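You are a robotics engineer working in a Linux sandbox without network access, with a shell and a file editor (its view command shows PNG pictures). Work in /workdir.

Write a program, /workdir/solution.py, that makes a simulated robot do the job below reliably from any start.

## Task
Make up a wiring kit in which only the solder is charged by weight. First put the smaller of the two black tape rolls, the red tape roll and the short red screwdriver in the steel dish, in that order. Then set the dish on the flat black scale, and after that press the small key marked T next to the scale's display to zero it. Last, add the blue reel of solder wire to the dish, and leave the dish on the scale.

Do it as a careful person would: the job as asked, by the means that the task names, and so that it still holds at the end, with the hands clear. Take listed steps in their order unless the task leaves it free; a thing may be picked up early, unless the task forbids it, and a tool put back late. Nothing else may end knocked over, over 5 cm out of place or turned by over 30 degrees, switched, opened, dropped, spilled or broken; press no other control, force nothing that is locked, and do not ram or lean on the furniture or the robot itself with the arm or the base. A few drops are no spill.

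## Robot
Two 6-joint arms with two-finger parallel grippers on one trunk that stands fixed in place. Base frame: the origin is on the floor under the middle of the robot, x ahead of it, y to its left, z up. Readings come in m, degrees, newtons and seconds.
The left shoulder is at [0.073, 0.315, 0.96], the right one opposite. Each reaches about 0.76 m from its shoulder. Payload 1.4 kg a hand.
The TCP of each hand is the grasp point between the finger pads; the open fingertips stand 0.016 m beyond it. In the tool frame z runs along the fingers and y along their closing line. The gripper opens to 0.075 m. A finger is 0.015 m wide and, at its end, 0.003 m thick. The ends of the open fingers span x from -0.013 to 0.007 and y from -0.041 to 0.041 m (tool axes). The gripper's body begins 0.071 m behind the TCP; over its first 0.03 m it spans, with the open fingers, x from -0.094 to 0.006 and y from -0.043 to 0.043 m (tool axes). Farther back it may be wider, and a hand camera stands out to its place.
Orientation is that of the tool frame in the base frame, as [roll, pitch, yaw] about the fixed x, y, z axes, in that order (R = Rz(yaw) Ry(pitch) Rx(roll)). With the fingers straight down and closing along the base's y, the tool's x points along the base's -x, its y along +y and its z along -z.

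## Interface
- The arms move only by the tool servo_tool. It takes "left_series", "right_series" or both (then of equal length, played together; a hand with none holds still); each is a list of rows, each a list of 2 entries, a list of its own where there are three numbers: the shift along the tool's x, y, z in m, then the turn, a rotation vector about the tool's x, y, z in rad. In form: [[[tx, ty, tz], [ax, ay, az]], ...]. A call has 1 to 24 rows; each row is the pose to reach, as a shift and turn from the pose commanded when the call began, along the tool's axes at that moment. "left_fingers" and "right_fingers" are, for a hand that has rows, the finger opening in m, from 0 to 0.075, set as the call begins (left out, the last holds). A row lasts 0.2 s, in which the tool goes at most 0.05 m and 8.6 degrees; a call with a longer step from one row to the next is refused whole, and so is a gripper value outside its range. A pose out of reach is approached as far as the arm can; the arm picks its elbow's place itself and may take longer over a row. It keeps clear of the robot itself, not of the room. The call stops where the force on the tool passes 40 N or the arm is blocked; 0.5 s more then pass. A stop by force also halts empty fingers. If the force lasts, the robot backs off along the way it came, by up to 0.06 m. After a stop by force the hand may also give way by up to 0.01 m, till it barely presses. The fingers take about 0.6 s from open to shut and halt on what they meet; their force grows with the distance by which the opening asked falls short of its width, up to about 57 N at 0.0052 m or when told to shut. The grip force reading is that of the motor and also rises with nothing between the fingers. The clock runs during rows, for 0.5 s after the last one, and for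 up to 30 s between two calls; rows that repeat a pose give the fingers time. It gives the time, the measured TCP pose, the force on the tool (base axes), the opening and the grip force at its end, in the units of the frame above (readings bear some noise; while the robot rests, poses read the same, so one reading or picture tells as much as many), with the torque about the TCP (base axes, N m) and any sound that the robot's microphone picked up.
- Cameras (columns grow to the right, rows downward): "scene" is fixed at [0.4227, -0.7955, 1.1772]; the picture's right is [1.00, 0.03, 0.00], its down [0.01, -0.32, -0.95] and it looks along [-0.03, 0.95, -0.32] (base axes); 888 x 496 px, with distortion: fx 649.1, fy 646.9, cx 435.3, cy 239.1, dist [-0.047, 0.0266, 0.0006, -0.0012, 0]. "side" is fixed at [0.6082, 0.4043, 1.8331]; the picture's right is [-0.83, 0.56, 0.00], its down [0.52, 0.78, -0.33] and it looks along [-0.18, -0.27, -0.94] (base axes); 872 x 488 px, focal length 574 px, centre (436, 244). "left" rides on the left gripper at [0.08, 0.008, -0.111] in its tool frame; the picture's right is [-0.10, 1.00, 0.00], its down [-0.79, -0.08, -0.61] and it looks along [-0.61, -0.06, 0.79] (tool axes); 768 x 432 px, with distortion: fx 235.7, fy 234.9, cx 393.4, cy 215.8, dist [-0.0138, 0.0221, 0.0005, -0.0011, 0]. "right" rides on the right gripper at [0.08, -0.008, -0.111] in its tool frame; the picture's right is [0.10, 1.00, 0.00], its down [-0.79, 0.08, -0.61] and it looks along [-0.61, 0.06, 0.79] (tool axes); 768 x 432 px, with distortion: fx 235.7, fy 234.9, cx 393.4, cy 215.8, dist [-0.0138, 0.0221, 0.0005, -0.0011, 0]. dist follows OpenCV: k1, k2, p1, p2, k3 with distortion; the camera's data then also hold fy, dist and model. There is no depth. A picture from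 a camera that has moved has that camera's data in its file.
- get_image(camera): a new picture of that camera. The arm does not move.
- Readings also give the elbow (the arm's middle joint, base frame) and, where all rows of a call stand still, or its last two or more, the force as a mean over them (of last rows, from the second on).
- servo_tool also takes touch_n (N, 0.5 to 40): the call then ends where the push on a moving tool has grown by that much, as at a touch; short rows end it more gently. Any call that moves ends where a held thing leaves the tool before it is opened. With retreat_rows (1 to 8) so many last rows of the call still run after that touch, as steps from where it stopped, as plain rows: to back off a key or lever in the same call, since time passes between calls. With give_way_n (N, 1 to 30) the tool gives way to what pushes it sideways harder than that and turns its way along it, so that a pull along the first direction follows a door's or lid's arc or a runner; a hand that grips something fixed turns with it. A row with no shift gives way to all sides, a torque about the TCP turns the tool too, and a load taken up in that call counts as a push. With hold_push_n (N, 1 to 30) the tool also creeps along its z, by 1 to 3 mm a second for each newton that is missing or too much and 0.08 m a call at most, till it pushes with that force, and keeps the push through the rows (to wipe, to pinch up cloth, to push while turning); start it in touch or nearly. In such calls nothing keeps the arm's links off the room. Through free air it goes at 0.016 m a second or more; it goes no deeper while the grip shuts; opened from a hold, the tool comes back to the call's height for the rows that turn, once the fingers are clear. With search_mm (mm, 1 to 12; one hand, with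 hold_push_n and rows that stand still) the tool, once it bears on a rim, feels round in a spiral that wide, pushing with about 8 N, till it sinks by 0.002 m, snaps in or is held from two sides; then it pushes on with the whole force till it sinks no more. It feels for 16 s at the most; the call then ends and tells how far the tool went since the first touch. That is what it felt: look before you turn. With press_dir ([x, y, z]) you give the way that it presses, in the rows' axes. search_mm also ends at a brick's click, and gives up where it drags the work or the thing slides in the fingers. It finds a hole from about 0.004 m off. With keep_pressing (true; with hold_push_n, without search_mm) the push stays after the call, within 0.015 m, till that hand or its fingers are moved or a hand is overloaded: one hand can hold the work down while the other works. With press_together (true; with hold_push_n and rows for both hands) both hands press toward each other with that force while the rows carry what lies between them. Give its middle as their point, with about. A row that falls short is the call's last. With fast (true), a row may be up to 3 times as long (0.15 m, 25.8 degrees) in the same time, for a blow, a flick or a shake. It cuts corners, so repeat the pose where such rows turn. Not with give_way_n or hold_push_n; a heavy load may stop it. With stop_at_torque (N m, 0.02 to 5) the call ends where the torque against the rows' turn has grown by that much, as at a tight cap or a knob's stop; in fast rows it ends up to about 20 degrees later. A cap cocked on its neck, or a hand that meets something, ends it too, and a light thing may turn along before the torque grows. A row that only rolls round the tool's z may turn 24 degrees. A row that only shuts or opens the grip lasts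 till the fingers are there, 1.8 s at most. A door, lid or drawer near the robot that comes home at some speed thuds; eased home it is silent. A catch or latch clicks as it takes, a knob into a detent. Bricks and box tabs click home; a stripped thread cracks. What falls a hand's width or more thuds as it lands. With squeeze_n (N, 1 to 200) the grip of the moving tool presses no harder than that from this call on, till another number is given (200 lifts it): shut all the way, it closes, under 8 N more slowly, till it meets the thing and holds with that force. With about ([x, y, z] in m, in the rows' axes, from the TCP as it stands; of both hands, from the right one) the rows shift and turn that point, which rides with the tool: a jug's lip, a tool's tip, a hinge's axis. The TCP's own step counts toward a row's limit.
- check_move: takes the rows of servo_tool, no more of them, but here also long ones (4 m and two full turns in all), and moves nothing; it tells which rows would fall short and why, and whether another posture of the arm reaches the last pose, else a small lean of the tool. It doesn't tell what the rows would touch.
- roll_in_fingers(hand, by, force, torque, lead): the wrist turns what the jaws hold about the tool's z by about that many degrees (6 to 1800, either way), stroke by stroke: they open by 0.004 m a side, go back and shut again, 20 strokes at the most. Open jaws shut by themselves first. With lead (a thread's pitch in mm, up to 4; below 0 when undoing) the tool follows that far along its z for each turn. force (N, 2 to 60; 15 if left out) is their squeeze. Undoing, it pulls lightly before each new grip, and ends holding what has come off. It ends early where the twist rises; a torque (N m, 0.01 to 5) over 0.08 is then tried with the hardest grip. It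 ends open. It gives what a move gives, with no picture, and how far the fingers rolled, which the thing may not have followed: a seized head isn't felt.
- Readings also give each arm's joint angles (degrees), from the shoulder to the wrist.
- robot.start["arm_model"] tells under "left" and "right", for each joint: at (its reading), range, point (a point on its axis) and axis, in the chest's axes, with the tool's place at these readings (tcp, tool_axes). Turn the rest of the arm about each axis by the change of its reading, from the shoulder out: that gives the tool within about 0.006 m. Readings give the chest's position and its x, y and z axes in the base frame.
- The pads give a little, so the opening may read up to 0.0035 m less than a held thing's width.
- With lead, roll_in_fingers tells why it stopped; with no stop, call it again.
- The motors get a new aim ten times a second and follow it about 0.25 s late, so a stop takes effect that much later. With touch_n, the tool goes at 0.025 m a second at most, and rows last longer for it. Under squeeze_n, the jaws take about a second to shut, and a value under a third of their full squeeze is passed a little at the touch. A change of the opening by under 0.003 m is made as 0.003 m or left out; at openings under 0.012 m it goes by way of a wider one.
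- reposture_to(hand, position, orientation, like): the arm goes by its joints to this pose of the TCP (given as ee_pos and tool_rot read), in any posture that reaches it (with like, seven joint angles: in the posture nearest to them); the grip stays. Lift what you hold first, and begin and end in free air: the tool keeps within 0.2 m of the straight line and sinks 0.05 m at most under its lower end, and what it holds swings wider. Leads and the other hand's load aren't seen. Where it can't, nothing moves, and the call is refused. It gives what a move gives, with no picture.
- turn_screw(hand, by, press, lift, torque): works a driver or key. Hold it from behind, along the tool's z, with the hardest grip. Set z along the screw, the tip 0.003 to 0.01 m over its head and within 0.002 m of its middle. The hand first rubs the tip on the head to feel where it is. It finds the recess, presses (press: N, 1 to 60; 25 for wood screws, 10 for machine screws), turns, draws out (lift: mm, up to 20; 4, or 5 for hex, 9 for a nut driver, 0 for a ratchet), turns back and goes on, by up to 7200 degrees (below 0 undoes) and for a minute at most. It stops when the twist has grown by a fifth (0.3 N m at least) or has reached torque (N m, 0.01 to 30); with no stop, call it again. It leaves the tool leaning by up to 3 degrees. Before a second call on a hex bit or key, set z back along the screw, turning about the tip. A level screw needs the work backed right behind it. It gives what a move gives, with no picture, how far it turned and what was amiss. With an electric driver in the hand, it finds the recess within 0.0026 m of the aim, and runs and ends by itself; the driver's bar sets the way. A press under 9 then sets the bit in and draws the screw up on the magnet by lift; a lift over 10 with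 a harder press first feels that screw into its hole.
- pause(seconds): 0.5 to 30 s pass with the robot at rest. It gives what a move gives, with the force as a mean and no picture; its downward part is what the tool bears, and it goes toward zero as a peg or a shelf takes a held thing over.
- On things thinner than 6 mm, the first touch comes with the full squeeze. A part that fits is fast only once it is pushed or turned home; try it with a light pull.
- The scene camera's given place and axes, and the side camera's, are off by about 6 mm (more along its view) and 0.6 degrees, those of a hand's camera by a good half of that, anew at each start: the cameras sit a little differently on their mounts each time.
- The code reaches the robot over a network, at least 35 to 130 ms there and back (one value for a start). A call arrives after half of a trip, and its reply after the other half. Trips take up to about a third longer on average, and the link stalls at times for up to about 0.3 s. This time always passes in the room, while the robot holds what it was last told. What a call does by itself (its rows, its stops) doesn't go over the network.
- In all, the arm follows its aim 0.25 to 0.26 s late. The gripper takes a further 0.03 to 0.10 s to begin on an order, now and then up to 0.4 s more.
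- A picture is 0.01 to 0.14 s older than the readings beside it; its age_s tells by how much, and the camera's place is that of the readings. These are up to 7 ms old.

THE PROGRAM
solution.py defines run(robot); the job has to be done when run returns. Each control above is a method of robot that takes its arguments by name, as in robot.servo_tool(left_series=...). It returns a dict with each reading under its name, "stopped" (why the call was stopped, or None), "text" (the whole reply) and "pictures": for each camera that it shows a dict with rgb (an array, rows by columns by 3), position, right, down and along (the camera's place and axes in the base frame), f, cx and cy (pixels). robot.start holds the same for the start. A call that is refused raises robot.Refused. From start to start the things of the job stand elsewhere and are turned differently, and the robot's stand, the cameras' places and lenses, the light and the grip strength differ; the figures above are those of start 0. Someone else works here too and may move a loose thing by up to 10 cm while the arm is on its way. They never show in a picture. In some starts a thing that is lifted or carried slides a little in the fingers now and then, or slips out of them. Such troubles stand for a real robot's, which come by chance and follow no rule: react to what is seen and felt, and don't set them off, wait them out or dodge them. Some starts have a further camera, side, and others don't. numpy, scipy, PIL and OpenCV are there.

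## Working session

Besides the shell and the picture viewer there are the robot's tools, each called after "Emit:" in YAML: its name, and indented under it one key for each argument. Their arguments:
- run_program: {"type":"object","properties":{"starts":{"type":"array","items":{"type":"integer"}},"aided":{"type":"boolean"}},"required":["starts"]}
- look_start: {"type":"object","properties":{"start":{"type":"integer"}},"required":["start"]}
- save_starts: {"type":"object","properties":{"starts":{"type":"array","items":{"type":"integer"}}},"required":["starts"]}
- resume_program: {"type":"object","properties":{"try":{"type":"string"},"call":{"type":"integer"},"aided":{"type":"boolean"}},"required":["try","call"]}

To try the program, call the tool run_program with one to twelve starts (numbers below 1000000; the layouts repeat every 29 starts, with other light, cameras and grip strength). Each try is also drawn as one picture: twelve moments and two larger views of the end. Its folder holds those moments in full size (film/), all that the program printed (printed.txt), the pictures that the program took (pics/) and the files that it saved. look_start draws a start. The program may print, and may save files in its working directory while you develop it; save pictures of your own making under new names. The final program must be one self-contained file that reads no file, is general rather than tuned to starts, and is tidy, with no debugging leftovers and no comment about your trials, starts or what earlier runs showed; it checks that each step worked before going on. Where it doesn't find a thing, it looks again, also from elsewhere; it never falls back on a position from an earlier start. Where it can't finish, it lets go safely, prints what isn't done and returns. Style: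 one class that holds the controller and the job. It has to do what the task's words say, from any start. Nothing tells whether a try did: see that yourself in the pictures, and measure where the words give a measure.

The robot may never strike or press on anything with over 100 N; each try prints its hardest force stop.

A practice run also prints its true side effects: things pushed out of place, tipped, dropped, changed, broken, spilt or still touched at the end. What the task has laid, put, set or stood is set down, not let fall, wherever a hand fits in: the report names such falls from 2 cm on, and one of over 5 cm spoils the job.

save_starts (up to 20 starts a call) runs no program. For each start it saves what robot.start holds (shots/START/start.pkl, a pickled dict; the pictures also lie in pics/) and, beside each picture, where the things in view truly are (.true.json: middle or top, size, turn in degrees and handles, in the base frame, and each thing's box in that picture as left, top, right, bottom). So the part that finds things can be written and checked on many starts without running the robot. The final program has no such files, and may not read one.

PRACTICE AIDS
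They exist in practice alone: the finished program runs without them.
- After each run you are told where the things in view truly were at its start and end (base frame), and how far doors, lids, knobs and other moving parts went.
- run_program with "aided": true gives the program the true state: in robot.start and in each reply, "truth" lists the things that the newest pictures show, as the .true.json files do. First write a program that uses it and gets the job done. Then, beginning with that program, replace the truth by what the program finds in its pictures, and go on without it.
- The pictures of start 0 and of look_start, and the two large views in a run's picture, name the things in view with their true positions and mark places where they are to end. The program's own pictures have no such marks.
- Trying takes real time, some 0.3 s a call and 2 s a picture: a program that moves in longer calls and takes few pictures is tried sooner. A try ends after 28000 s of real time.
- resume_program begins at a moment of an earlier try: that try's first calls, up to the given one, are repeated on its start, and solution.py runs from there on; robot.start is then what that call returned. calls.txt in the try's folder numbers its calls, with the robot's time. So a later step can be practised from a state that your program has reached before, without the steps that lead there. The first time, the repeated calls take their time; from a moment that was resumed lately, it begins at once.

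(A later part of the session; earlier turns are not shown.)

```bash
cd /workdir; mkdir -p tools view; cat > tools/summ.py <<'E'
import pickle, json, glob, numpy as np
for s in range(29):
    d=pickle.load(open(f'shots/{s}/start.pkl','rb'))
    th={}
    for c in d['pictures']:
        t=json.load(open(f'shots/{s}/pics/000_{c}.true.json'))
        for x in t['things']:
            if x['name']=='guitar string': continue
            th[(x['name'],tuple(x['centre']))]=x
    print('==',s,list(d['pictures']), d['left_ee_pos'], d['right_ee_pos'], d['chest position'], d['pictures']['scene']['position'], d['pictures'].get('side',{}).get('position'))
    for k,x in sorted(th.items()):
        if 'pliers handle' in k[0]: continue
        print('   ',x['name'],x['centre'],x.get('size',''),x.get('yaw',''),x.get('tilt',''),x.get('foot_top_z',''))
E
python3 tools/summ.py | head -c 29000
```

```text
== 0 ['scene', 'right', 'left', 'side'] [0.206, 0.5173, 0.9928] [0.2685, -0.0396, 0.9941] [0.0001, 0.0001, 0.96] [ 0.4227 -0.7955  1.1772] [0.6082 0.4043 1.8331]
    handle rest [0.439, 0.13, 0.808] [0.094, 0.048, 0.096] -152.0 0 [0.76, 0.856]
    insulating tape [0.543, 0.308, 0.786] [0.046, 0.046, 0.019] -90.0 0 [0.776, 0.795]
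    insulating tape [0.552, 0.295, 0.768] [0.057, 0.057, 0.016] -90.0 0 [0.76, 0.776]
    kitchen scale [0.462, -0.168, 0.769] [0.17, 0.22, 0.018] 115.0 0 [0.76, 0.778]
    kitchen scale tare button [0.517, -0.082, 0.779]    
    short screwdriver [0.732, 0.303, 0.77] [0.027, 0.027, 0.094] -99.0 83 [0.747, 0.793]
    slip-joint pliers [0.555, 0.172, 0.768] [0.205, 0.036, 0.016] -155.0 0 [0.76, 0.776]
    solder reel [0.458, 0.009, 0.783] [0.061, 0.052, 0.046] -106.0 0 [0.76, 0.806]
    soldering iron [0.559, 0.195, 0.837] [0.218, 0.025, 0.025] 28.0 8 [0.809, 0.865]
    steel parts dish [0.424, 0.327, 0.783] [0.15, 0.146, 0.042] -92.0 2 [0.758, 0.807]
== 1 ['scene', 'right', 'left', 'side'] [0.209, 0.5148, 0.9926] [0.2726, -0.0342, 0.9927] [-0.0, 0.0, 0.96] [ 0.3763 -0.7816  1.184 ] [0.6328 0.4567 1.8039]
    handle rest [0.439, 0.13, 0.808] [0.094, 0.048, 0.096] -152.0 0 [0.76, 0.856]
    insulating tape [0.543, 0.308, 0.786] [0.046, 0.046, 0.019] -90.0 0 [0.776, 0.795]
    insulating tape [0.552, 0.295, 0.768] [0.057, 0.057, 0.016] -90.0 0 [0.76, 0.776]
    kitchen scale [0.476, -0.188, 0.769] [0.17, 0.22, 0.018] 97.0 0 [0.76, 0.778]
    kitchen scale tare button [0.554, -0.123, 0.779]    
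    short screwdriver [0.732, 0.303, 0.77] [0.027, 0.027, 0.094] -99.0 83 [0.747, 0.793]
    slip-joint pliers [0.555, 0.172, 0.768] [0.205, 0.036, 0.016] -155.0 0 [0.76, 0.776]
    solder reel [0.434, 0.008, 0.783] [0.061, 0.052, 0.046] 18.0 0 [0.76, 0.806]
    soldering iron [0.559, 0.195, 0.837] [0.218, 0.025, 0.025] 28.0 8 [0.809, 0.865]
    steel parts dish [0.424, 0.327, 0.783] [0.15, 0.146, 0.042] -92.0 2 [0.758, 0.807]
== 2 ['scene', 'right', 'left', 'side'] [0.3138, 0.2379, 0.9935] [0.2695, -0.0383, 0.994] [0.0, -0.0001, 0.96] [0.957  0.5854 1.292 ] [ 0.6281 -0.4072  2.0508]
    handle rest [0.389, 0.08, 0.808] [0.094, 0.048, 0.096] -152.0 0 [0.76, 0.856]
    insulating tape [0.493, 0.258, 0.786] [0.046, 0.046, 0.019] -90.0 0 [0.776, 0.795]
    insulating tape [0.502, 0.245, 0.768] [0.057, 0.057, 0.016] -90.0 0 [0.76, 0.776]
    iron stand [0.594, 0.205, 0.807] [0.079, 0.076, 0.094] -165.0 0 [0.76, 0.854]
    kitchen scale [0.451, -0.204, 0.769] [0.17, 0.22, 0.018] 170.0 0 [0.76, 0.778]
    kitchen scale tare button [0.411, -0.11, 0.779]    
    long-nose pliers [0.568, 0.314, 0.766] [0.15, 0.027, 0.013] -173.0 0 [0.76, 0.773]
    short screwdriver [0.682, 0.253, 0.77] [0.027, 0.027, 0.094] -99.0 83 [0.747, 0.793]
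    slip-joint pliers [0.505, 0.122, 0.768] [0.205, 0.036, 0.016] -155.0 0 [0.76, 0.776]
    solder reel [0.469, -0.03, 0.783] [0.061, 0.052, 0.046] -169.0 0 [0.76, 0.806]
    soldering iron [0.509, 0.145, 0.837] [0.218, 0.025, 0.025] 28.0 8 [0.809, 0.865]
    steel parts dish [0.374, 0.277, 0.783] [0.15, 0.146, 0.042] -92.0 2 [0.758, 0.807]
    tape scrap [0.547, 0.232, 0.766] [0.021, 0.021, 0.012] -90.0 0 [0.76, 0.772]
== 3 ['scene', 'right', 'left', 'side'] [0.2427, 0.4852, 0.9926] [0.3102, -0.1207, 0.9934] [0.0001, 0.0001, 0.9601] [ 0.2741 -0.8909  1.1805] [ 0.702  -0.1463  1.8456]
    handle rest [0.389, 0.03, 0.808] [0.094, 0.048, 0.096] -152.0 0 [0.76, 0.856]
    insulating tape [0.493, 0.208, 0.786] [0.046, 0.046, 0.019] -90.0 0 [0.776, 0.795]
    insulating tape [0.502, 0.195, 0.768] [0.057, 0.057, 0.016] -90.0 0 [0.76, 0.776]
    kitchen scale [0.412, -0.305, 0.769] [0.17, 0.22, 0.018] 126.0 0 [0.76, 0.778]
    kitchen scale tare button [0.45, -0.21, 0.779]    
    short screwdriver [0.682, 0.203, 0.77] [0.027, 0.027, 0.094] -99.0 83 [0.747, 0.793]
    solder reel [0.36, -0.08, 0.783] [0.061, 0.052, 0.046] 74.0 0 [0.76, 0.806]
    soldering iron [0.509, 0.095, 0.837] [0.218, 0.025, 0.025] 28.0 8 [0.809, 0.865]
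    steel parts dish [0.374, 0.227, 0.783] [0.15, 0.146, 0.042] -92.0 2 [0.758, 0.807]
    string offcut [0.414, 0.488, 0.763]    
== 4 ['scene', 'right', 'left', 'side'] [0.2226, 0.5009, 0.9918] [0.2712, -0.0285, 0.9942] [0.0002, -0.0, 0.9599] [ 0.0912 -0.713   1.1401] [ 0.4475 -0.1428  1.8479]
    handle rest [0.439, 0.08, 0.808] [0.094, 0.048, 0.096] -152.0 0 [0.76, 0.856]
    insulating tape [0.543, 0.258, 0.786] [0.046, 0.046, 0.019] -90.0 0 [0.776, 0.795]
    insulating tape [0.552, 0.245, 0.768] [0.057, 0.057, 0.016] -90.0 0 [0.76, 0.776]
    kitchen scale [0.509, -0.188, 0.769] [0.17, 0.22, 0.018] 79.0 0 [0.76, 0.778]
    kitchen scale tare button [0.604, -0.151, 0.779]    
    short screwdriver [0.732, 0.253, 0.77] [0.027, 0.027, 0.094] -99.0 83 [0.747, 0.793]
    slip-joint pliers [0.555, 0.122, 0.768] [0.205, 0.036, 0.016] -155.0 0 [0.76, 0.776]
    solder reel [0.452, -0.007, 0.783] [0.061, 0.052, 0.046] -168.0 0 [0.76, 0.806]
    soldering iron [0.559, 0.145, 0.837] [0.218, 0.025, 0.025] 28.0 8 [0.809, 0.865]
    steel parts dish [0.424, 0.277, 0.783] [0.15, 0.146, 0.042] -92.0 2 [0.758, 0.807]
    string offcut [0.464, 0.538, 0.763]    
== 5 ['scene', 'right', 'left', 'side'] [0.2315, 0.4969, 1.0214] [0.2711, -0.0357, 1.0141] [0.0001, -0.0002, 0.96] [0.6012 1.2236 1.4304] [0.6566 0.045  1.8386]
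    handle rest [0.389, 0.08, 0.808] [0.094, 0.048, 0.096] -152.0 0 [0.76, 0.856]
    insulating tape [0.493, 0.258, 0.786] [0.046, 0.046, 0.019] -90.0 0 [0.776, 0.795]
    insulating tape [0.502, 0.245, 0.768] [0.057, 0.057, 0.016] -90.0 0 [0.76, 0.776]
    kitchen scale [0.441, -0.23, 0.769] [0.17, 0.22, 0.018] 12.0 0 [0.76, 0.778]
    kitchen scale tare button [0.513, -0.303, 0.779]    
    short screwdriver [0.682, 0.253, 0.77] [0.027, 0.027, 0.094] -99.0 83 [0.747, 0.793]
    solder reel [0.474, -0.044, 0.783] [0.061, 0.052, 0.046] -167.0 0 [0.76, 0.806]
    soldering iron [0.509, 0.145, 0.837] [0.218, 0.025, 0.025] 28.0 8 [0.809, 0.865]
    steel parts dish [0.374, 0.277, 0.783] [0.15, 0.146, 0.042] -92.0 2 [0.758, 0.807]
    string offcut [0.414, 0.538, 0.763]    
== 6 ['scene', 'right', 'left', 'side'] [0.2902, 0.2677, 0.9927] [0.2715, -0.0223, 0.9936] [-0.0001, -0.0001, 0.9599] [1.0477 1.0174 1.4151] [ 0.6501 -0.2145  1.7603]
    cloth tape [0.629, 0.046, 0.784] [0.098, 0.098, 0.048] -90.0 0 [0.76, 0.808]
    handle rest [0.439, 0.13, 0.808] [0.094, 0.048, 0.096] -152.0 0 [0.76, 0.856]
    insulating tape [0.543, 0.308, 0.786] [0.046, 0.046, 0.019] -90.0 0 [0.776, 0.795]
    insulating tape [0.552, 0.295, 0.768] [0.057, 0.057, 0.016] -90.0 0 [0.76, 0.776]
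    kitchen scale [0.507, -0.204, 0.769] [0.17, 0.22, 0.018] -99.0 0 [0.76, 0.778]
    kitchen scale tare button [0.414, -0.246, 0.779]    
    long-nose pliers [0.618, 0.364, 0.766] [0.15, 0.027, 0.013] -173.0 0 [0.76, 0.773]
    short screwdriver [0.732, 0.303, 0.77] [0.027, 0.027, 0.094] -99.0 83 [0.747, 0.793]
    slip-joint pliers [0.555, 0.172, 0.768] [0.205, 0.036, 0.016] -155.0 0 [0.76, 0.776]
    solder reel [0.386, 0.034, 0.783] [0.061, 0.052, 0.046] 91.0 0 [0.76, 0.806]
    soldering iron [0.559, 0.195, 0.837] [0.218, 0.025, 0.025] 28.0 8 [0.809, 0.865]
    steel parts dish [0.424, 0.327, 0.783] [0.15, 0.146, 0.042] -92.0 2 [0.758, 0.807]
    tape scrap [0.597, 0.282, 0.766] [0.021, 0.021, 0.012] -90.0 0 [0.76, 0.772]
== 7 ['scene', 'right', 'left', 'side'] [0.2327, 0.4983, 0.9925] [0.2692, -0.0409, 0.9938] [0.0001, 0.0001, 0.96] [0.8715 0.8559 1.3129] [0.8591 0.1444 1.8195]
    handle rest [0.439, 0.08, 0.808] [0.094, 0.048, 0.096] -152.0 0 [0.76, 0.856]
    insulating tape [0.543, 0.258, 0.786] [0.046, 0.046, 0.019] -90.0 0 [0.776, 0.795]
    insulating tape [0.552, 0.245, 0.768] [0.057, 0.057, 0.016] -90.0 0 [0.76, 0.776]
    kitchen scale [0.466, -0.248, 0.769] [0.17, 0.22, 0.018] 71.0 0 [0.76, 0.778]
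    kitchen scale tare button [0.565, -0.224, 0.779]    
    short screwdriver [0.732, 0.253, 0.77] [0.027, 0.027, 0.094] -99.0 83 [0.747, 0.793]
    solder reel [0.526, -0.045, 0.783] [0.061, 0.052, 0.046] 78.0 0 [0.76, 0.806]
    soldering iron [0.559, 0.145, 0.837] [0.218, 0.025, 0.025] 28.0 8 [0.809, 0.865]
    steel parts dish [0.424, 0.277, 0.783] [0.15, 0.146, 0.042] -92.0 2 [0.758, 0.807]
    string offcut [0.464, 0.538, 0.763]    
== 8 ['scene', 'right', 'left', 'side'] [0.303, 0.2541, 0.9932] [0.266, -0.0576, 0.9937] [-0.0002, 0.0, 0.96] [ 0.0798 -1.1103  1.2186] [ 0.4894 -0.1871  1.7818]
    handle rest [0.389, 0.08, 0.808] [0.094, 0.048, 0.096] -152.0 0 [0.76, 0.856]
    insulating tape [0.493, 0.258, 0.786] [0.046, 0.046, 0.019] -90.0 0 [0.776, 0.795]
    insulating tape [0.502, 0.245, 0.768] [0.057, 0.057, 0.016] -90.0 0 [0.76, 0.776]
    kitchen scale [0.407, -0.244, 0.769] [0.17, 0.22, 0.018] -94.0 0 [0.76, 0.778]
    kitchen scale tare button [0.317, -0.293, 0.779]    
    large screwdriver [0.641, 0.398, 0.773] [0.031, 0.031, 0.237] -65.0 86 [0.745, 0.801]
    long-nose pliers [0.568, 0.314, 0.766] [0.15, 0.027, 0.013] -173.0 0 [0.76, 0.773]
    short screwdriver [0.682, 0.253, 0.77] [0.027, 0.027, 0.094] -99.0 83 [0.747, 0.793]
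    slip-joint pliers [0.505, 0.122, 0.768] [0.205, 0.036, 0.016] -155.0 0 [0.76, 0.776]
    solder reel [0.454, -0.036, 0.783] [0.061, 0.052, 0.046] -136.0 0 [0.76, 0.806]
    soldering iron [0.509, 0.145, 0.837] [0.218, 0.025, 0.025] 28.0 8 [0.809, 0.865]
    steel parts dish [0.374, 0.277, 0.783] [0.15, 0.146, 0.042] -92.0 2 [0.758, 0.807]
    tape scrap [0.547, 0.232, 0.766] [0.021, 0.021, 0.012] -90.0 0 [0.76, 0.772]
== 9 ['scene', 'right', 'left', 'side'] [0.3265, 0.2235, 0.9935] [0.258, -0.0878, 0.993] [0.0001, -0.0, 0.96] [0.6471 0.726  1.2819] [ 0.8222 -0.0302  1.7169]
    handle rest [0.439, 0.03, 0.808] [0.094, 0.048, 0.096] -152.0 0 [0.76, 0.856]
    insulating tape [0.543, 0.208, 0.786] [0.046, 0.046, 0.019] -90.0 0 [0.776, 0.795]
    insulating tape [0.552, 0.195, 0.768] [0.057, 0.057, 0.016] -90.0 0 [0.76, 0.776]
    kitchen scale [0.476, -0.238, 0.769] [0.17, 0.22, 0.018] 70.0 0 [0.76, 0.778]
    kitchen scale tare button [0.576, -0.216, 0.779]    
    long-nose pliers [0.618, 0.264, 0.766] [0.15, 0.027, 0.013] -173.0 0 [0.76, 0.773]
    short screwdriver [0.732, 0.203, 0.77] [0.027, 0.027, 0.094] -99.0 83 [0.747, 0.793]
    slip-joint pliers [0.555, 0.072, 0.768] [0.205, 0.036, 0.016] -155.0 0 [0.76, 0.776]
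    solder reel [0.467, -0.065, 0.783] [0.061, 0.052, 0.046] -74.0 0 [0.76, 0.806]
    soldering iron [0.559, 0.095, 0.837] [0.218, 0.025, 0.025] 28.0 8 [0.809, 0.865]
    steel parts dish [0.424, 0.227, 0.783] [0.15, 0.146, 0.042] -92.0 2 [0.758, 0.807]
    tape scrap [0.597, 0.182, 0.766] [0.021, 0.021, 0.012] -90.0 0 [0.76, 0.772]
== 10 ['scene', 'right', 'left', 'side'] [0.212, 0.5139, 0.9932] [0.2702, -0.0462, 0.9933] [-0.0001, 0.0001, 0.96] [ 0.3482 -0.7885  1.0934] [0.4287 0.0633 1.8799]
    handle rest [0.439, 0.13, 0.808] [0.094, 0.048, 0.096] -152.0 0 [0.76, 0.856]
    insulating tape [0.543, 0.308, 0.786] [0.046, 0.046, 0.019] -90.0 0 [0.776, 0.795]
    insulating tape [0.552, 0.295, 0.768] [0.057, 0.057, 0.016] -90.0 0 [0.76, 0.776]
    kitchen scale [0.485, -0.17, 0.769] [0.17, 0.22, 0.018] -102.0 0 [0.76, 0.778]
    kitchen scale tare button [0.39, -0.207, 0.779]    
    short screwdriver [0.732, 0.303, 0.77] [0.027, 0.027, 0.094] -99.0 83 [0.747, 0.793]
    solder reel [0.51, 0.0, 0.783] [0.061, 0.052, 0.046] -171.0 0 [0.76, 0.806]
    soldering iron [0.559, 0.195, 0.837] [0.218, 0.025, 0.025] 28.0 8 [0.809, 0.865]
    steel parts dish [0.424, 0.327, 0.783] [0.15, 0.146, 0.042] -92.0 2 [0.758, 0.807]
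== 11 ['scene', 'right', 'left', 'side'] [0.3203, 0.2325, 0.9934] [0.2626, -0.0749, 0.993] [-0.0001, 0.0, 0.9601] [0.8487 0.7251 1.2386] [0.7263 0.223  1.7345]
    handle rest [0.439, 0.08, 0.808] [0.094, 0.048, 0.096] -152.0 0 [0.76, 0.856]
    insulating tape [0.543, 0.258, 0.786] [0.046, 0.046, 0.019] -90.0 0 [0.776, 0.795]
    insulating tape [0.552, 0.245, 0.768] [0.057, 0.057, 0.016] -90.0 0 [0.76, 0.776]
    iron stand [0.644, 0.205, 0.807] [0.079, 0.076, 0.094] -165.0 0 [0.76, 0.854]
    kitchen scale [0.523, -0.199, 0.769] [0.17, 0.22, 0.018] 6.0 0 [0.76, 0.778]
    kitchen scale tare button [0.586, -0.279, 0.779]    
    long-nose pliers [0.617, 0.314, 0.766] [0.15, 0.027, 0.013] -173.0 0 [0.76, 0.773]
    short screwdriver [0.732, 0.253, 0.77] [0.027, 0.027, 0.094] -99.0 83 [0.747, 0.793]
    slip-joint pliers [0.555, 0.122, 0.768] [0.205, 0.036, 0.016] -155.0 0 [0.76, 0.776]
    solder reel [0.429, -0.012, 0.783] [0.061, 0.052, 0.046] -78.0 0 [0.76, 0.806]
    soldering iron [0.559, 0.145, 0.837] [0.218, 0.025, 0.025] 28.0 8 [0.809, 0.865]
    steel parts dish [0.424, 0.277, 0.783] [0.15, 0.146, 0.042] -92.0 2 [0.758, 0.807]
    tape scrap [0.597, 0.232, 0.766] [0.021, 0.021, 0.012] -90.0 0 [0.76, 0.772]
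== 12 ['scene', 'right', 'left', 'side'] [0.2296, 0.5013, 0.9919] [0.2639, -0.0711, 1.0171] [-0.0002, 0.0, 0.9601] [ 0.1801 -0.743   1.2648] [0.5091 0.4151 1.8336]
    guitar neck [0.579, 0.51, 0.781] [0.697, 0.064, 0.036] -33.0 0 [0.763, 0.799]
    handle rest [0.439, 0.08, 0.808] [0.094, 0.048, 0.096] -152.0 0 [0.76, 0.856]
    insulating tape [0.543, 0.258, 0.786] [0.046, 0.046, 0.019] -90.0 0 [0.776, 0.795]
    insulating tape [0.552, 0.245, 0.768] [0.057, 0.057, 0.016] -90.0 0 [0.76, 0.776]
    kitchen scale [0.461, -0.2, 0.769] [0.17, 0.22, 0.018] -56.0 0 [0.76, 0.778]
    kitchen scale tare button [0.42, -0.293, 0.779]    
    short screwdriver [0.732, 0.253, 0.77] [0.027, 0.027, 0.094] -99.0 83 [0.747, 0.793]
    solder reel [0.5, -0.01, 0.783] [0.061, 0.052, 0.046] -102.0 0 [0.76, 0.806]
    soldering iron [0.559, 0.145, 0.837] [0.218, 0.025, 0.025] 28.0 8 [0.809, 0.865]
    steel parts dish [0.424, 0.277, 0.783] [0.15, 0.146, 0.042] -92.0 2 [0.758, 0.807]
== 13 ['scene', 'right', 'left', 'side'] [0.3167, 0.2327, 0.993] [0.268, -0.0468, 0.9938] [-0.0, -0.0002, 0.9601] [ 0.3357 -0.8279  1.13  ] [0.8229 0.015  1.7355]
    handle rest [0.439, 0.08, 0.808] [0.094, 0.048, 0.096] -152.0 0 [0.76, 0.856]
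    insulating tape [0.543, 0.258, 0.786] [0.046, 0.046, 0.019] -90.0 0 [0.776, 0.795]
    insulating tape [0.552, 0.245, 0.768] [0.057, 0.057, 0.016] -90.0 0 [0.76, 0.776]
    iron stand [0.644, 0.205, 0.807] [0.079, 0.076, 0.094] -165.0 0 [0.76, 0.854]
    kitchen scale [0.464, -0.227, 0.769] [0.17, 0.22, 0.018] 24.0 0 [0.76, 0.778]
    kitchen scale tare button [0.55, -0.283, 0.779]    
    long-nose pliers [0.618, 0.314, 0.766] [0.15, 0.027, 0.013] -173.0 0 [0.76, 0.773]
    short screwdriver [0.732, 0.253, 0.77] [0.027, 0.027, 0.094] -99.0 83 [0.747, 0.793]
    slip-joint pliers [0.555, 0.122, 0.768] [0.205, 0.036, 0.016] -155.0 0 [0.76, 0.776]
    solder reel [0.433, -0.024, 0.783] [0.061, 0.052, 0.046] 7.0 0 [0.76, 0.806]
    soldering iron [0.559, 0.145, 0.837] [0.218, 0.025, 0.025] 28.0 8 [0.809, 0.865]
    steel parts dish [0.424, 0.277, 0.783] [0.15, 0.146, 0.042] -92.0 2 [0.758, 0.807]
    tape scrap [0.597, 0.232, 0.766] [0.021, 0.021, 0.012] -90.0 0 [0.76, 0.772]
== 14 ['scene', 'right', 'left', 'side'] [0.3463, 0.2805, 0.9933] [0.2625, -0.0763, 0.9933] [0.0001, 0.0, 0.9602] [ 0.3802 -0.8006  1.1247] [ 0.532  -0.1137  1.7856]
    handle rest [0.439, 0.08, 0.808] [0.094, 0.048, 0.096] -152.0 0 [0.76, 0.856]
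    insulating tape [0.543, 0.258, 0.786] [0.046, 0.046, 0.019] -90.0 0 [0.776, 0.795]
    insulating tape [0.552, 0.245, 0.768] [0.057, 0.057, 0.016] -90.0 0 [0.76, 0.776]
    kitchen scale [0.498, -0.192, 0.769] [0.17, 0.22, 0.018] 113.0 0 [0.76, 0.778]
    kitchen scale tare button [0.556, -0.108, 0.779]    
    long-nose pliers [0.617, 0.314, 0.766] [0.15, 0.027, 0.013] -173.0 0 [0.76, 0.773]
    short screwdriver [0.732, 0.253, 0.77] [0.027, 0.027, 0.094] -99.0 83 [0.747, 0.793]
    slip-joint pliers [0.555, 0.122, 0.768] [0.205, 0.036, 0.016] -155.0 0 [0.76, 0.776]
    solder reel [0.525, -0.018, 0.783] [0.061, 0.052, 0.046] -86.0 0 [0.76, 0.806]
    soldering iron [0.559, 0.145, 0.837] [0.218, 0.025, 0.025] 28.0 8 [0.809, 0.865]
    steel parts dish [0.424, 0.277, 0.783] [0.15, 0.146, 0.042] -92.0 2 [0.758, 0.807]
    tape scrap [0.597, 0.232, 0.766] [0.021, 0.021, 0.012] -90.0 0 [0.76, 0.772]
== 15 ['scene', 'right', 'left', 'side'] [0.2906, 0.2666, 1.015] [0.272, -0.0203, 0.9939] [-0.0, -0.0, 0.9599] [ 0.1712 -0.7198  1.0962] [0.7445 0.0916 1.7403]
    cloth tape [0.579, 0.046, 0.784] [0.098, 0.098, 0.048] -90.0 0 [0.76, 0.808]
    handle rest [0.389, 0.13, 0.808] [0.094, 0.048, 0.096] -152.0 0 [0.76, 0.856]
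    insulating tape [0.493, 0.308, 0.786] [0.046, 0.046, 0.019] -90.0 0 [0.776, 0.795]
    insulating tape [0.502, 0.295, 0.768] [0.057, 0.057, 0.016] -90.0 0 [0.76, 0.776]
    kitchen scale [0.451, -0.158, 0.769] [0.17, 0.22, 0.018] 76.0 0 [0.76, 0.778]
    kitchen scale tare button [0.548, -0.126, 0.779]    
    long-nose pliers [0.568, 0.364, 0.766] [0.15, 0.027, 0.013] -173.0 0 [0.76, 0.773]
    short screwdriver [0.682, 0.303, 0.77] [0.027, 0.027, 0.094] -99.0 83 [0.747, 0.793]
    slip-joint pliers [0.505, 0.172, 0.768] [0.205, 0.036, 0.016] -155.0 0 [0.76, 0.776]
    solder reel [0.415, 0.007, 0.783] [0.061, 0.052, 0.046] 62.0 0 [0.76, 0.806]
    soldering iron [0.509, 0.195, 0.837] [0.218, 0.025, 0.025] 28.0 8 [0.809, 0.865]
    steel parts dish [0.374, 0.327, 0.783] [0.15, 0.146, 0.042] -92.0 2 [0.758, 0.807]
    tape scrap [0.547, 0.282, 0.766] [0.021, 0.021, 0.012] -90.0 0 [0.76, 0.772]
== 16 ['scene', 'right', 'left', 'side'] [0.2085, 0.5151, 0.9925] [0.2713, -0.0154, 0.9937] [-0.0001, 0.0001, 0.9601] [ 0.2002 -0.7865  1.0821] [ 0.7965 -0.067   1.8265]
    handle rest [0.439, 0.13, 0.808] [0.094, 0.048, 0.096] -152.0 0 [0.76, 0.856]
    insulating tape [0.543, 0.308, 0.786] [0.046, 0.046, 0.019] -90.0 0 [0.776, 0.795]
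    insulating tape [0.552, 0.295, 0.768] [0.057, 0.057, 0.016] -90.0 0 [0.76, 0.776]
    kitchen scale [0.496, -0.192, 0.769] [0.17, 0.22, 0.018] 109.0 0 [0.76, 0.778]
    kitchen scale tare button [0.559, -0.112, 0.779]    
    short screwdriver [0.732, 0.303, 0.77] [0.027, 0.027, 0.094] -99.0 83 [0.747, 0.793]
    slip-joint pliers [0.555, 0.172, 0.768] [0.205, 0.036, 0.016] -155.0 0 [0.76, 0.776]
    solder reel [0.469, 0.032, 0.783] [0.061, 0.052, 0.046] -19.0 0 [0.76, 0.806]
    soldering iron [0.559, 0.195, 0.837] [0.218, 0.025, 0.025] 28.0 8 [0.809, 0.865]
    steel parts dish [0.424, 0.327, 0.783] [0.15, 0.146, 0.042] -92.0 2 [0.758, 0.807]
== 17 ['scene', 'right', 'left', 'side'] [0.3465, 0.2724, 0.9909] [0.2675, -0.0508, 0.9941] [-0.0, 0.0001, 0.9598] [0.92   0.6819 1.2257] [0.6675 0.1236 1.7831]
    handle rest [0.439, 0.08, 0.808] [0.094, 0.048, 0.096] -152.0 0 [0.76, 0.856]
    insulating tape [0.543, 0.258, 0.786] [0.046, 0.046, 0.019] -90.0 0 [0.776, 0.795]
    insulating tape [0.552, 0.245, 0.768] [0.057, 0.057, 0.016] -90.0 0 [0.76, 0.776]
    kitchen scale [0.467, -0.239, 0.769] [0.17, 0.22, 0.018] -68.0 0 [0.76, 0.778]
    kitchen scale tare button [0.408, -0.323, 0.779]    
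    long-nose pliers [0.618, 0.314, 0.766] [0.15, 0.027, 0.013] -173.0 0 [0.76, 0.773]
    short screwdriver [0.732, 0.253, 0.77] [0.027, 0.027, 0.094] -99.0 83 [0.747, 0.793]
    slip-joint pliers [0.555, 0.122, 0.768] [0.205, 0.036, 0.016] -155.0 0 [0.76, 0.776]
    solder reel [0.396, -0.017, 0.783] [0.061, 0.052, 0.046] -120.0 0 [0.76, 0.806]
    soldering iron [0.559, 0.145, 0.837] [0.218, 0.025, 0.025] 28.0 8 [0.809, 0.865]
    steel parts dish [0.424, 0.277, 0.783] [0.15, 0.146, 0.042] -92.0 2 [0.758, 0.807]
    tape scrap [0.597, 0.232, 0.766] [0.021, 0.021, 0.012] -90.0 0 [0.76, 0.772]
== 18 ['scene', 'right', 'left', 'side'] [0.2474, 0.4809, 0.992] [0.2569, -0.0925, 1.0194] [0.0, -0.0, 0.9601] [ 0.1077 -0.8494  1.0967] [0.8435 0.025  1.843 ]
    guitar neck [0.579, 0.46, 0.781] [0.697, 0.064, 0.036] -33.0 0 [0.763, 0.799]
    handle rest [0.439, 0.03, 0.808] [0.094, 0.048, 0.096] -152.0 0 [0.76, 0.856]
    insulating tape [0.543, 0.208, 0.786] [0.046, 0.046, 0.019] -90.0 0 [0.776, 0.795]
    insulating tape [0.552, 0.195, 0.768] [0.057, 0.057, 0.016] -90.0 0 [0.76, 0.776]
    kitchen scale [0.458, -0.309, 0.769] [0.17, 0.22, 0.018] -167.0 0 [0.76, 0.778]
    kitchen scale tare button [0.385, -0.237, 0.779]    
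    short screwdriver [0.732, 0.203, 0.77] [0.027, 0.027, 0.094] -99.0 83 [0.747, 0.793]
    solder reel [0.516, -0.104, 0.783] [0.061, 0.052, 0.046] 126.0 0 [0.76, 0.806]
    soldering iron [0.559, 0.095, 0.837] [0.218, 0.025, 0.025] 28.0 8 [0.809, 0.865]
    steel parts dish [0.424, 0.227, 0.783] [0.15, 0.146, 0.042] -92.0 2 [0.758, 0.807]
== 19 ['scene', 'right', 'left', 'side'] [0.2147, 0.513, 0.9929] [0.2662, -0.0554, 0.9934] [-0.0001, 0.0, 0.9599] [ 0.2513 -0.7769  1.1263] [0.5526 0.25   1.8628]
    guitar neck [0.579, 0.56, 0.781] [0.697, 0.064, 0.036] -33.0 0 [0.763, 0.799]
    handle rest [0.439, 0.13, 0.808] [0.094, 0.048, 0.096] -152.0 0 [0.76, 0.856]
    insulating tape [0.543, 0.308, 0.786] [0.046, 0.046, 0.019] -90.0 0 [0.776, 0.795]
    insulating tape [0.552, 0.295, 0.768] [0.057, 0.057, 0.016] -90.0 0 [0.76, 0.776]
    kitchen scale [0.497, -0.173, 0.769] [0.17, 0.22, 0.018] -13.0 0 [0.76, 0.778]
    kitchen scale tare button [0.532, -0.269, 0.779]    
    short screwdriver [0.732, 0.303, 0.77] [0.027, 0.027, 0.094] -99.0 83 [0.747, 0.793]
    solder reel [0.421, 0.031, 0.783] [0.061, 0.052, 0.046] 155.0 0 [0.76, 0.806]
    soldering iron [0.559, 0.195, 0.837] [0.218, 0.025, 0.025] 28.0 8 [0.809, 0.865]
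    steel parts dish [0.424, 0.327, 0.783] [0.15, 0.146, 0.042] -92.0 2 [0.758, 0.807]
== 20 ['scene', 'right', 'left', 'side'] [0.2277, 0.5014, 0.993] [0.2691, -0.0405, 0.9941] [-0.0, 0.0003, 0.9599] [ 0.1932 -0.7616  1.0822] [0.6117 0.0177 1.8561]
    handle rest [0.439, 0.08, 0.808] [0.094, 0.048, 0.096] -152.0 0 [0.76, 0.856]
    insulating tape [0.543, 0.258, 0.786] [0.046, 0.046, 0.019] -90.0 0 [0.776, 0.795]
    insulating tape [0.552, 0.245, 0.768] [0.057, 0.057, 0.016] -90.0 0 [0.76, 0.776]
    kitchen scale [0.476, -0.197, 0.769] [0.17, 0.22, 0.018] -100.0 0 [0.76, 0.778]
    kitchen scale tare button [0.382, -0.236, 0.779]    
    short screwdriver [0.732, 0.253, 0.77] [0.027, 0.027, 0.094] -99.0 83 [0.747, 0.793]
    solder reel [0.457, -0.038, 0.783] [0.061, 0.052, 0.046] -179.0 0 [0.76, 0.806]
    soldering iron [0.559, 0.145, 0.837] [0.218, 0.025, 0.025] 28.0 8 [0.809, 0.865]
    steel parts dish [0.424, 0.277, 0.783] [0.15, 0.146, 0.042] -92.0 2 [0.758, 0.807]
== 21 ['scene', 'right', 'left', 'side'] [0.2283, 0.5019, 0.9922] [0.2634, -0.0757, 0.9936] [-0.0, -0.0003, 0.9599] [ 0.1917 -0.7411  1.2811] [0.746  0.0038 1.8502]
    guitar neck [0.579, 0.51, 0.781] [0.697, 0.064, 0.036] -33.0 0 [0.763, 0.799]
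    handle rest [0.439, 0.08, 0.808] [0.094, 0.048, 0.096] -152.0 0 [0.76, 0.856]
    insulating tape [0.543, 0.258, 0.786] [0.046, 0.046, 0.019] -90.0 0 [0.776, 0.795]
    insulating tape [0.552, 0.245, 0.768] [0.057, 0.057, 0.016] -90.0 0 [0.76, 0.776]
    kitchen scale [0.515, -0.227, 0.769] [0.17, 0.22, 0.018] 101.0 0 [0.76, 0.778]
    kitchen scale tare button [0.589, -0.157, 0.779]    
    short screwdriver [0.732, 0.253, 0.77] [0.027, 0.027, 0.094] -99.0 83 [0.747, 0.793]
    solder reel [0.462, -0.059, 0.783] [0.061, 0.052, 0.046] -78.0 0 [0.76, 0.806]
    soldering iron [0.559, 0.145, 0.837] [0.218, 0.025, 0.025] 28.0 8 [0.809, 0.865]
    steel parts dish [0.424, 0.277, 0.783] [0.15, 0.146, 0.042] -92.0 2 [0.758, 0.807]
== 22 ['scene', 'right', 'left', 'side'] [0.2311, 0.5006, 0.9924] [0.2696, -0.0373, 0.9941] [-0.0001, -0.0, 0.9601] [ 0.2507 -0.8066  1.1062] [0.6901 0.3946 1.8084]
    handle rest [0.439, 0.08, 0.808] [0.094, 0.048, 0.096] -152.0 0 [0.76, 0.856]
    insulating tape [0.543, 0.258, 0.786] [0.046, 0.046, 0.019] -90.0 0 [0.776, 0.795]
    insulating tape [0.552, 0.245, 0.768] [0.057, 0.057, 0.016] -90.0 0 [0.76, 0.776]
    kitchen scale [0.476, -0.242, 0.769] [0.17, 0.22, 0.018] 87.0 0 [0.76, 0.778]
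    kitchen scale tare button [0.565, -0.192, 0.779]    
    short screwdriver [0.732, 0.253, 0.77] [0.027, 0.027, 0.094] -99.0 83 [0.747, 0.793]
    solder reel [0.481, -0.059, 0.783] [0.061, 0.052, 0.046] 102.0 0 [0.76, 0.806]
    soldering iron [0.559, 0.145, 0.837] [0.218, 0.025, 0.025] 28.0 8 [0.809, 0.865]
    steel parts dish [0.424, 0.277, 0.783] [0.15, 0.146, 0.042] -92.0 2 [0.758, 0.807]
== 23 ['scene', 'right', 'left', 'side'] [0.3419, 0.2453, 0.9933] [0.3154, -0.1113, 0.9935] [-0.0001, 0.0, 0.9599] [0.4069 1.1248 1.4054] [ 0.5584 -0.027   1.8201]
    handle rest [0.439, 0.08, 0.808] [0.094, 0.048, 0.096] -152.0 0 [0.76, 0.856]
    insulating tape [0.543, 0.258, 0.786] [0.046, 0.046, 0.019] -90.0 0 [0.776, 0.795]
    insulating tape [0.552, 0.245, 0.768] [0.057, 0.057, 0.016] -90.0 0 [0.76, 0.776]
    iron stand [0.644, 0.205, 0.807] [0.079, 0.076, 0.094] -165.0 0 [0.76, 0.854]
    kitchen scale [0.49, -0.241, 0.769] [0.17, 0.22, 0.018] -24.0 0 [0.76, 0.778]
    kitchen scale tare button [0.504, -0.342, 0.779]    
    long-nose pliers [0.618, 0.314, 0.766] [0.15, 0.027, 0.013] -173.0 0 [0.76, 0.773]
    short screwdriver [0.732, 0.253, 0.77] [0.027, 0.027, 0.094] -99.0 83 [0.747, 0.793]
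    slip-joint pliers [0.555, 0.122, 0.768] [0.205, 0.036, 0.016] -155.0 0 [0.76, 0.776]
    solder reel [0.403, -0.045, 0.783] [0.061, 0.052, 0.046] 9.0 0 [0.76, 0.806]
    soldering iron [0.559, 0.145, 0.837] [0.218, 0.025, 0.025] 28.0 8 [0.809, 0.865]
    steel parts dish [0.424, 0.277, 0.783] [0.15, 0.146, 0.042] -92.0 2 [0.758, 0.807]
    tape scrap [0.597, 0.232, 0.766] [0.021, 0.021, 0.012] -90.0 0 [0.76, 0.772]
== 24 ['scene', 'right', 'left', 'side'] [0.317, 0.2781, 0.9933] [0.2633, -0.0728, 0.9934] [0.0001, -0.0001, 0.9599] [ 0.3536 -0.8376  1.1126] [ 0.7188 -0.07    1.7721]
    handle rest [0.439, 0.08, 0.808] [0.094, 0.048, 0.096] -152.0 0 [0.76, 0.856]
    insulating tape [0.543, 0.258, 0.786] [0.046, 0.046, 0.019] -90.0 0 [0.776, 0.795]
    insulating tape [0.552, 0.245, 0.768] [0.057, 0.057, 0.016] -90.0 0 [0.76, 0.776]
    kitchen scale [0.468, -0.219, 0.769] [0.17, 0.22, 0.018] 146.0 0 [0.76, 0.778]
    kitchen scale tare button [0.471, -0.117, 0.779]    
    long-nose pliers [0.617, 0.314, 0.766] [0.15, 0.027, 0.013] -173.0 0 [0.76, 0.773]
    short screwdriver [0.732, 0.253, 0.77] [0.027, 0.027, 0.094] -99.0 83 [0.747, 0.793]
    slip-joint pliers [0.555, 0.122, 0.768] [0.205, 0.036, 0.016] -155.0 0 [0.76, 0.776]
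    solder reel [0.414, -0.029, 0.783] [0.061, 0.052, 0.046] 5.0 0 [0.76, 0.806]
    soldering iron [0.559, 0.145, 0.837] [0.218, 0.025, 0.025] 28.0 8 [0.809, 0.865]
    steel parts dish [0.424, 0.277, 0.783] [0.15, 0.146, 0.042] -92.0 2 [0.758, 0.807]
    tape scrap [0.597, 0.232, 0.766] [0.021, 0.021, 0.012] -90.0 0 [0.76, 0.772]
== 25 ['scene', 'right', 'left', 'side'] [0.2141, 0.5111, 0.9907] [0.2672, -0.0562, 1.0141] [0.0, 0.0, 0.96] [0.6371 0.9607 1.2558] [0.3016 0.4023 1.8031]
    guitar neck [0.579, 0.56, 0.781] [0.697, 0.064, 0.036] -33.0 0 [0.763, 0.799]
    handle rest [0.439, 0.13, 0.808] [0.094, 0.048, 0.096] -152.0 0 [0.76, 0.856]
    insulating tape [0.543, 0.308, 0.786] [0.046, 0.046, 0.019] -90.0 0 [0.776, 0.795]
    insulating tape [0.552, 0.295, 0.768] [0.057, 0.057, 0.016] -90.0 0 [0.76, 0.776]
    kitchen scale [0.486, -0.162, 0.769] [0.17, 0.22, 0.018] -16.0 0 [0.76, 0.778]
    kitchen scale tare button [0.516, -0.26, 0.779]    
    short screwdriver [0.732, 0.303, 0.77] [0.027, 0.027, 0.094] -99.0 83 [0.747, 0.793]
    solder reel [0.487, 0.021, 0.783] [0.061, 0.052, 0.046] -56.0 0 [0.76, 0.806]
    soldering iron [0.559, 0.195, 0.837] [0.218, 0.025, 0.025] 28.0 8 [0.809, 0.865]
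    steel parts dish [0.424, 0.327, 0.783] [0.15, 0.146, 0.042] -92.0 2 [0.758, 0.807]
    string offcut [0.464, 0.588, 0.763]    
== 26 ['scene', 'right', 'left', 'side'] [0.232, 0.4993, 0.9929] [0.2682, -0.0439, 0.9937] [-0.0001, 0.0, 0.96] [0.5249 0.963  1.2517] [ 0.4346 -0.0457  1.8653]
    handle rest [0.439, 0.08, 0.808] [0.094, 0.048, 0.096] -152.0 0 [0.76, 0.856]
    insulating tape [0.543, 0.258, 0.786] [0.046, 0.046, 0.019] -90.0 0 [0.776, 0.795]
    insulating tape [0.552, 0.245, 0.768] [0.057, 0.057, 0.016] -90.0 0 [0.76, 0.776]
    kitchen scale [0.522, -0.195, 0.769] [0.17, 0.22, 0.018] -10.0 0 [0.76, 0.778]
    kitchen scale tare button [0.561, -0.289, 0.779]    
    short screwdriver [0.732, 0.253, 0.77] [0.027, 0.027, 0.094] -99.0 83 [0.747, 0.793]
    solder reel [0.513, -0.018, 0.783] [0.061, 0.052, 0.046] -56.0 0 [0.76, 0.806]
    soldering iron [0.559, 0.145, 0.837] [0.218, 0.025, 0.025] 28.0 8 [0.809, 0.865]
    steel parts dish [0.424, 0.277, 0.783] [0.15, 0.146, 0.042] -92.0 2 [0.758, 0.807]
== 27 ['scene', 'right', 'left', 'side'] [0.2889, 0.2683, 0.9925] [0.2686, -0.0385, 0.9934] [-0.0002, 0.0001, 0.96] [ 0.4713 -0.7675  1.1435] [0.7031 0.2575 1.7332]
    handle rest [0.389, 0.13, 0.808] [0.094, 0.048, 0.096] -152.0 0 [0.76, 0.856]
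    insulating tape [0.493, 0.308, 0.786] [0.046, 
```

```bash
cd /workdir; cat > tools/mont.py <<'E'
import sys, cv2, numpy as np
def mont(files, cols, out, scale=1.0, labels=None):
    ims=[cv2.imread(f) if isinstance(f,str) else f for f in files]
    ims=[cv2.resize(i,None,fx=scale,fy=scale,interpolation=cv2.INTER_AREA if scale<1 else cv2.INTER_CUBIC) for i in ims]
    h=max(i.shape[0] for i in ims); w=max(i.shape[1] for i in ims)
    rows=(len(ims)+cols-1)//cols
    M=np.zeros((rows*h,cols*w,3),np.uint8)
    for k,i in enumerate(ims):
        if i.ndim==2: i=cv2.cvtColor(i,cv2.COLOR_GRAY2BGR)
        r,c=divmod(k,cols); M[r*h:r*h+i.shape[0],c*w:c*w+i.shape[1]]=i
        lab=labels[k] if labels else (files[k][-28:] if isinstance(files[k],str) else str(k))
        cv2.putText(M,str(lab),(c*w+3,r*h+14),0,0.45,(0,255,255),1)
    cv2.imwrite(out,M)
if __name__=='__main__':
    mont(sys.argv[4:],int(sys.argv[2]),sys.argv[1],float(sys.argv[3]))
E
python3 tools/mont.py view/a.png 2 1 shots/{0,1,2,3,4,5}/pics/000_side.png; python3 tools/mont.py view/b.png 2 1 shots/{0,1,2,3,4,5}/pics/000_scene.png
```

```text
(no output)
```

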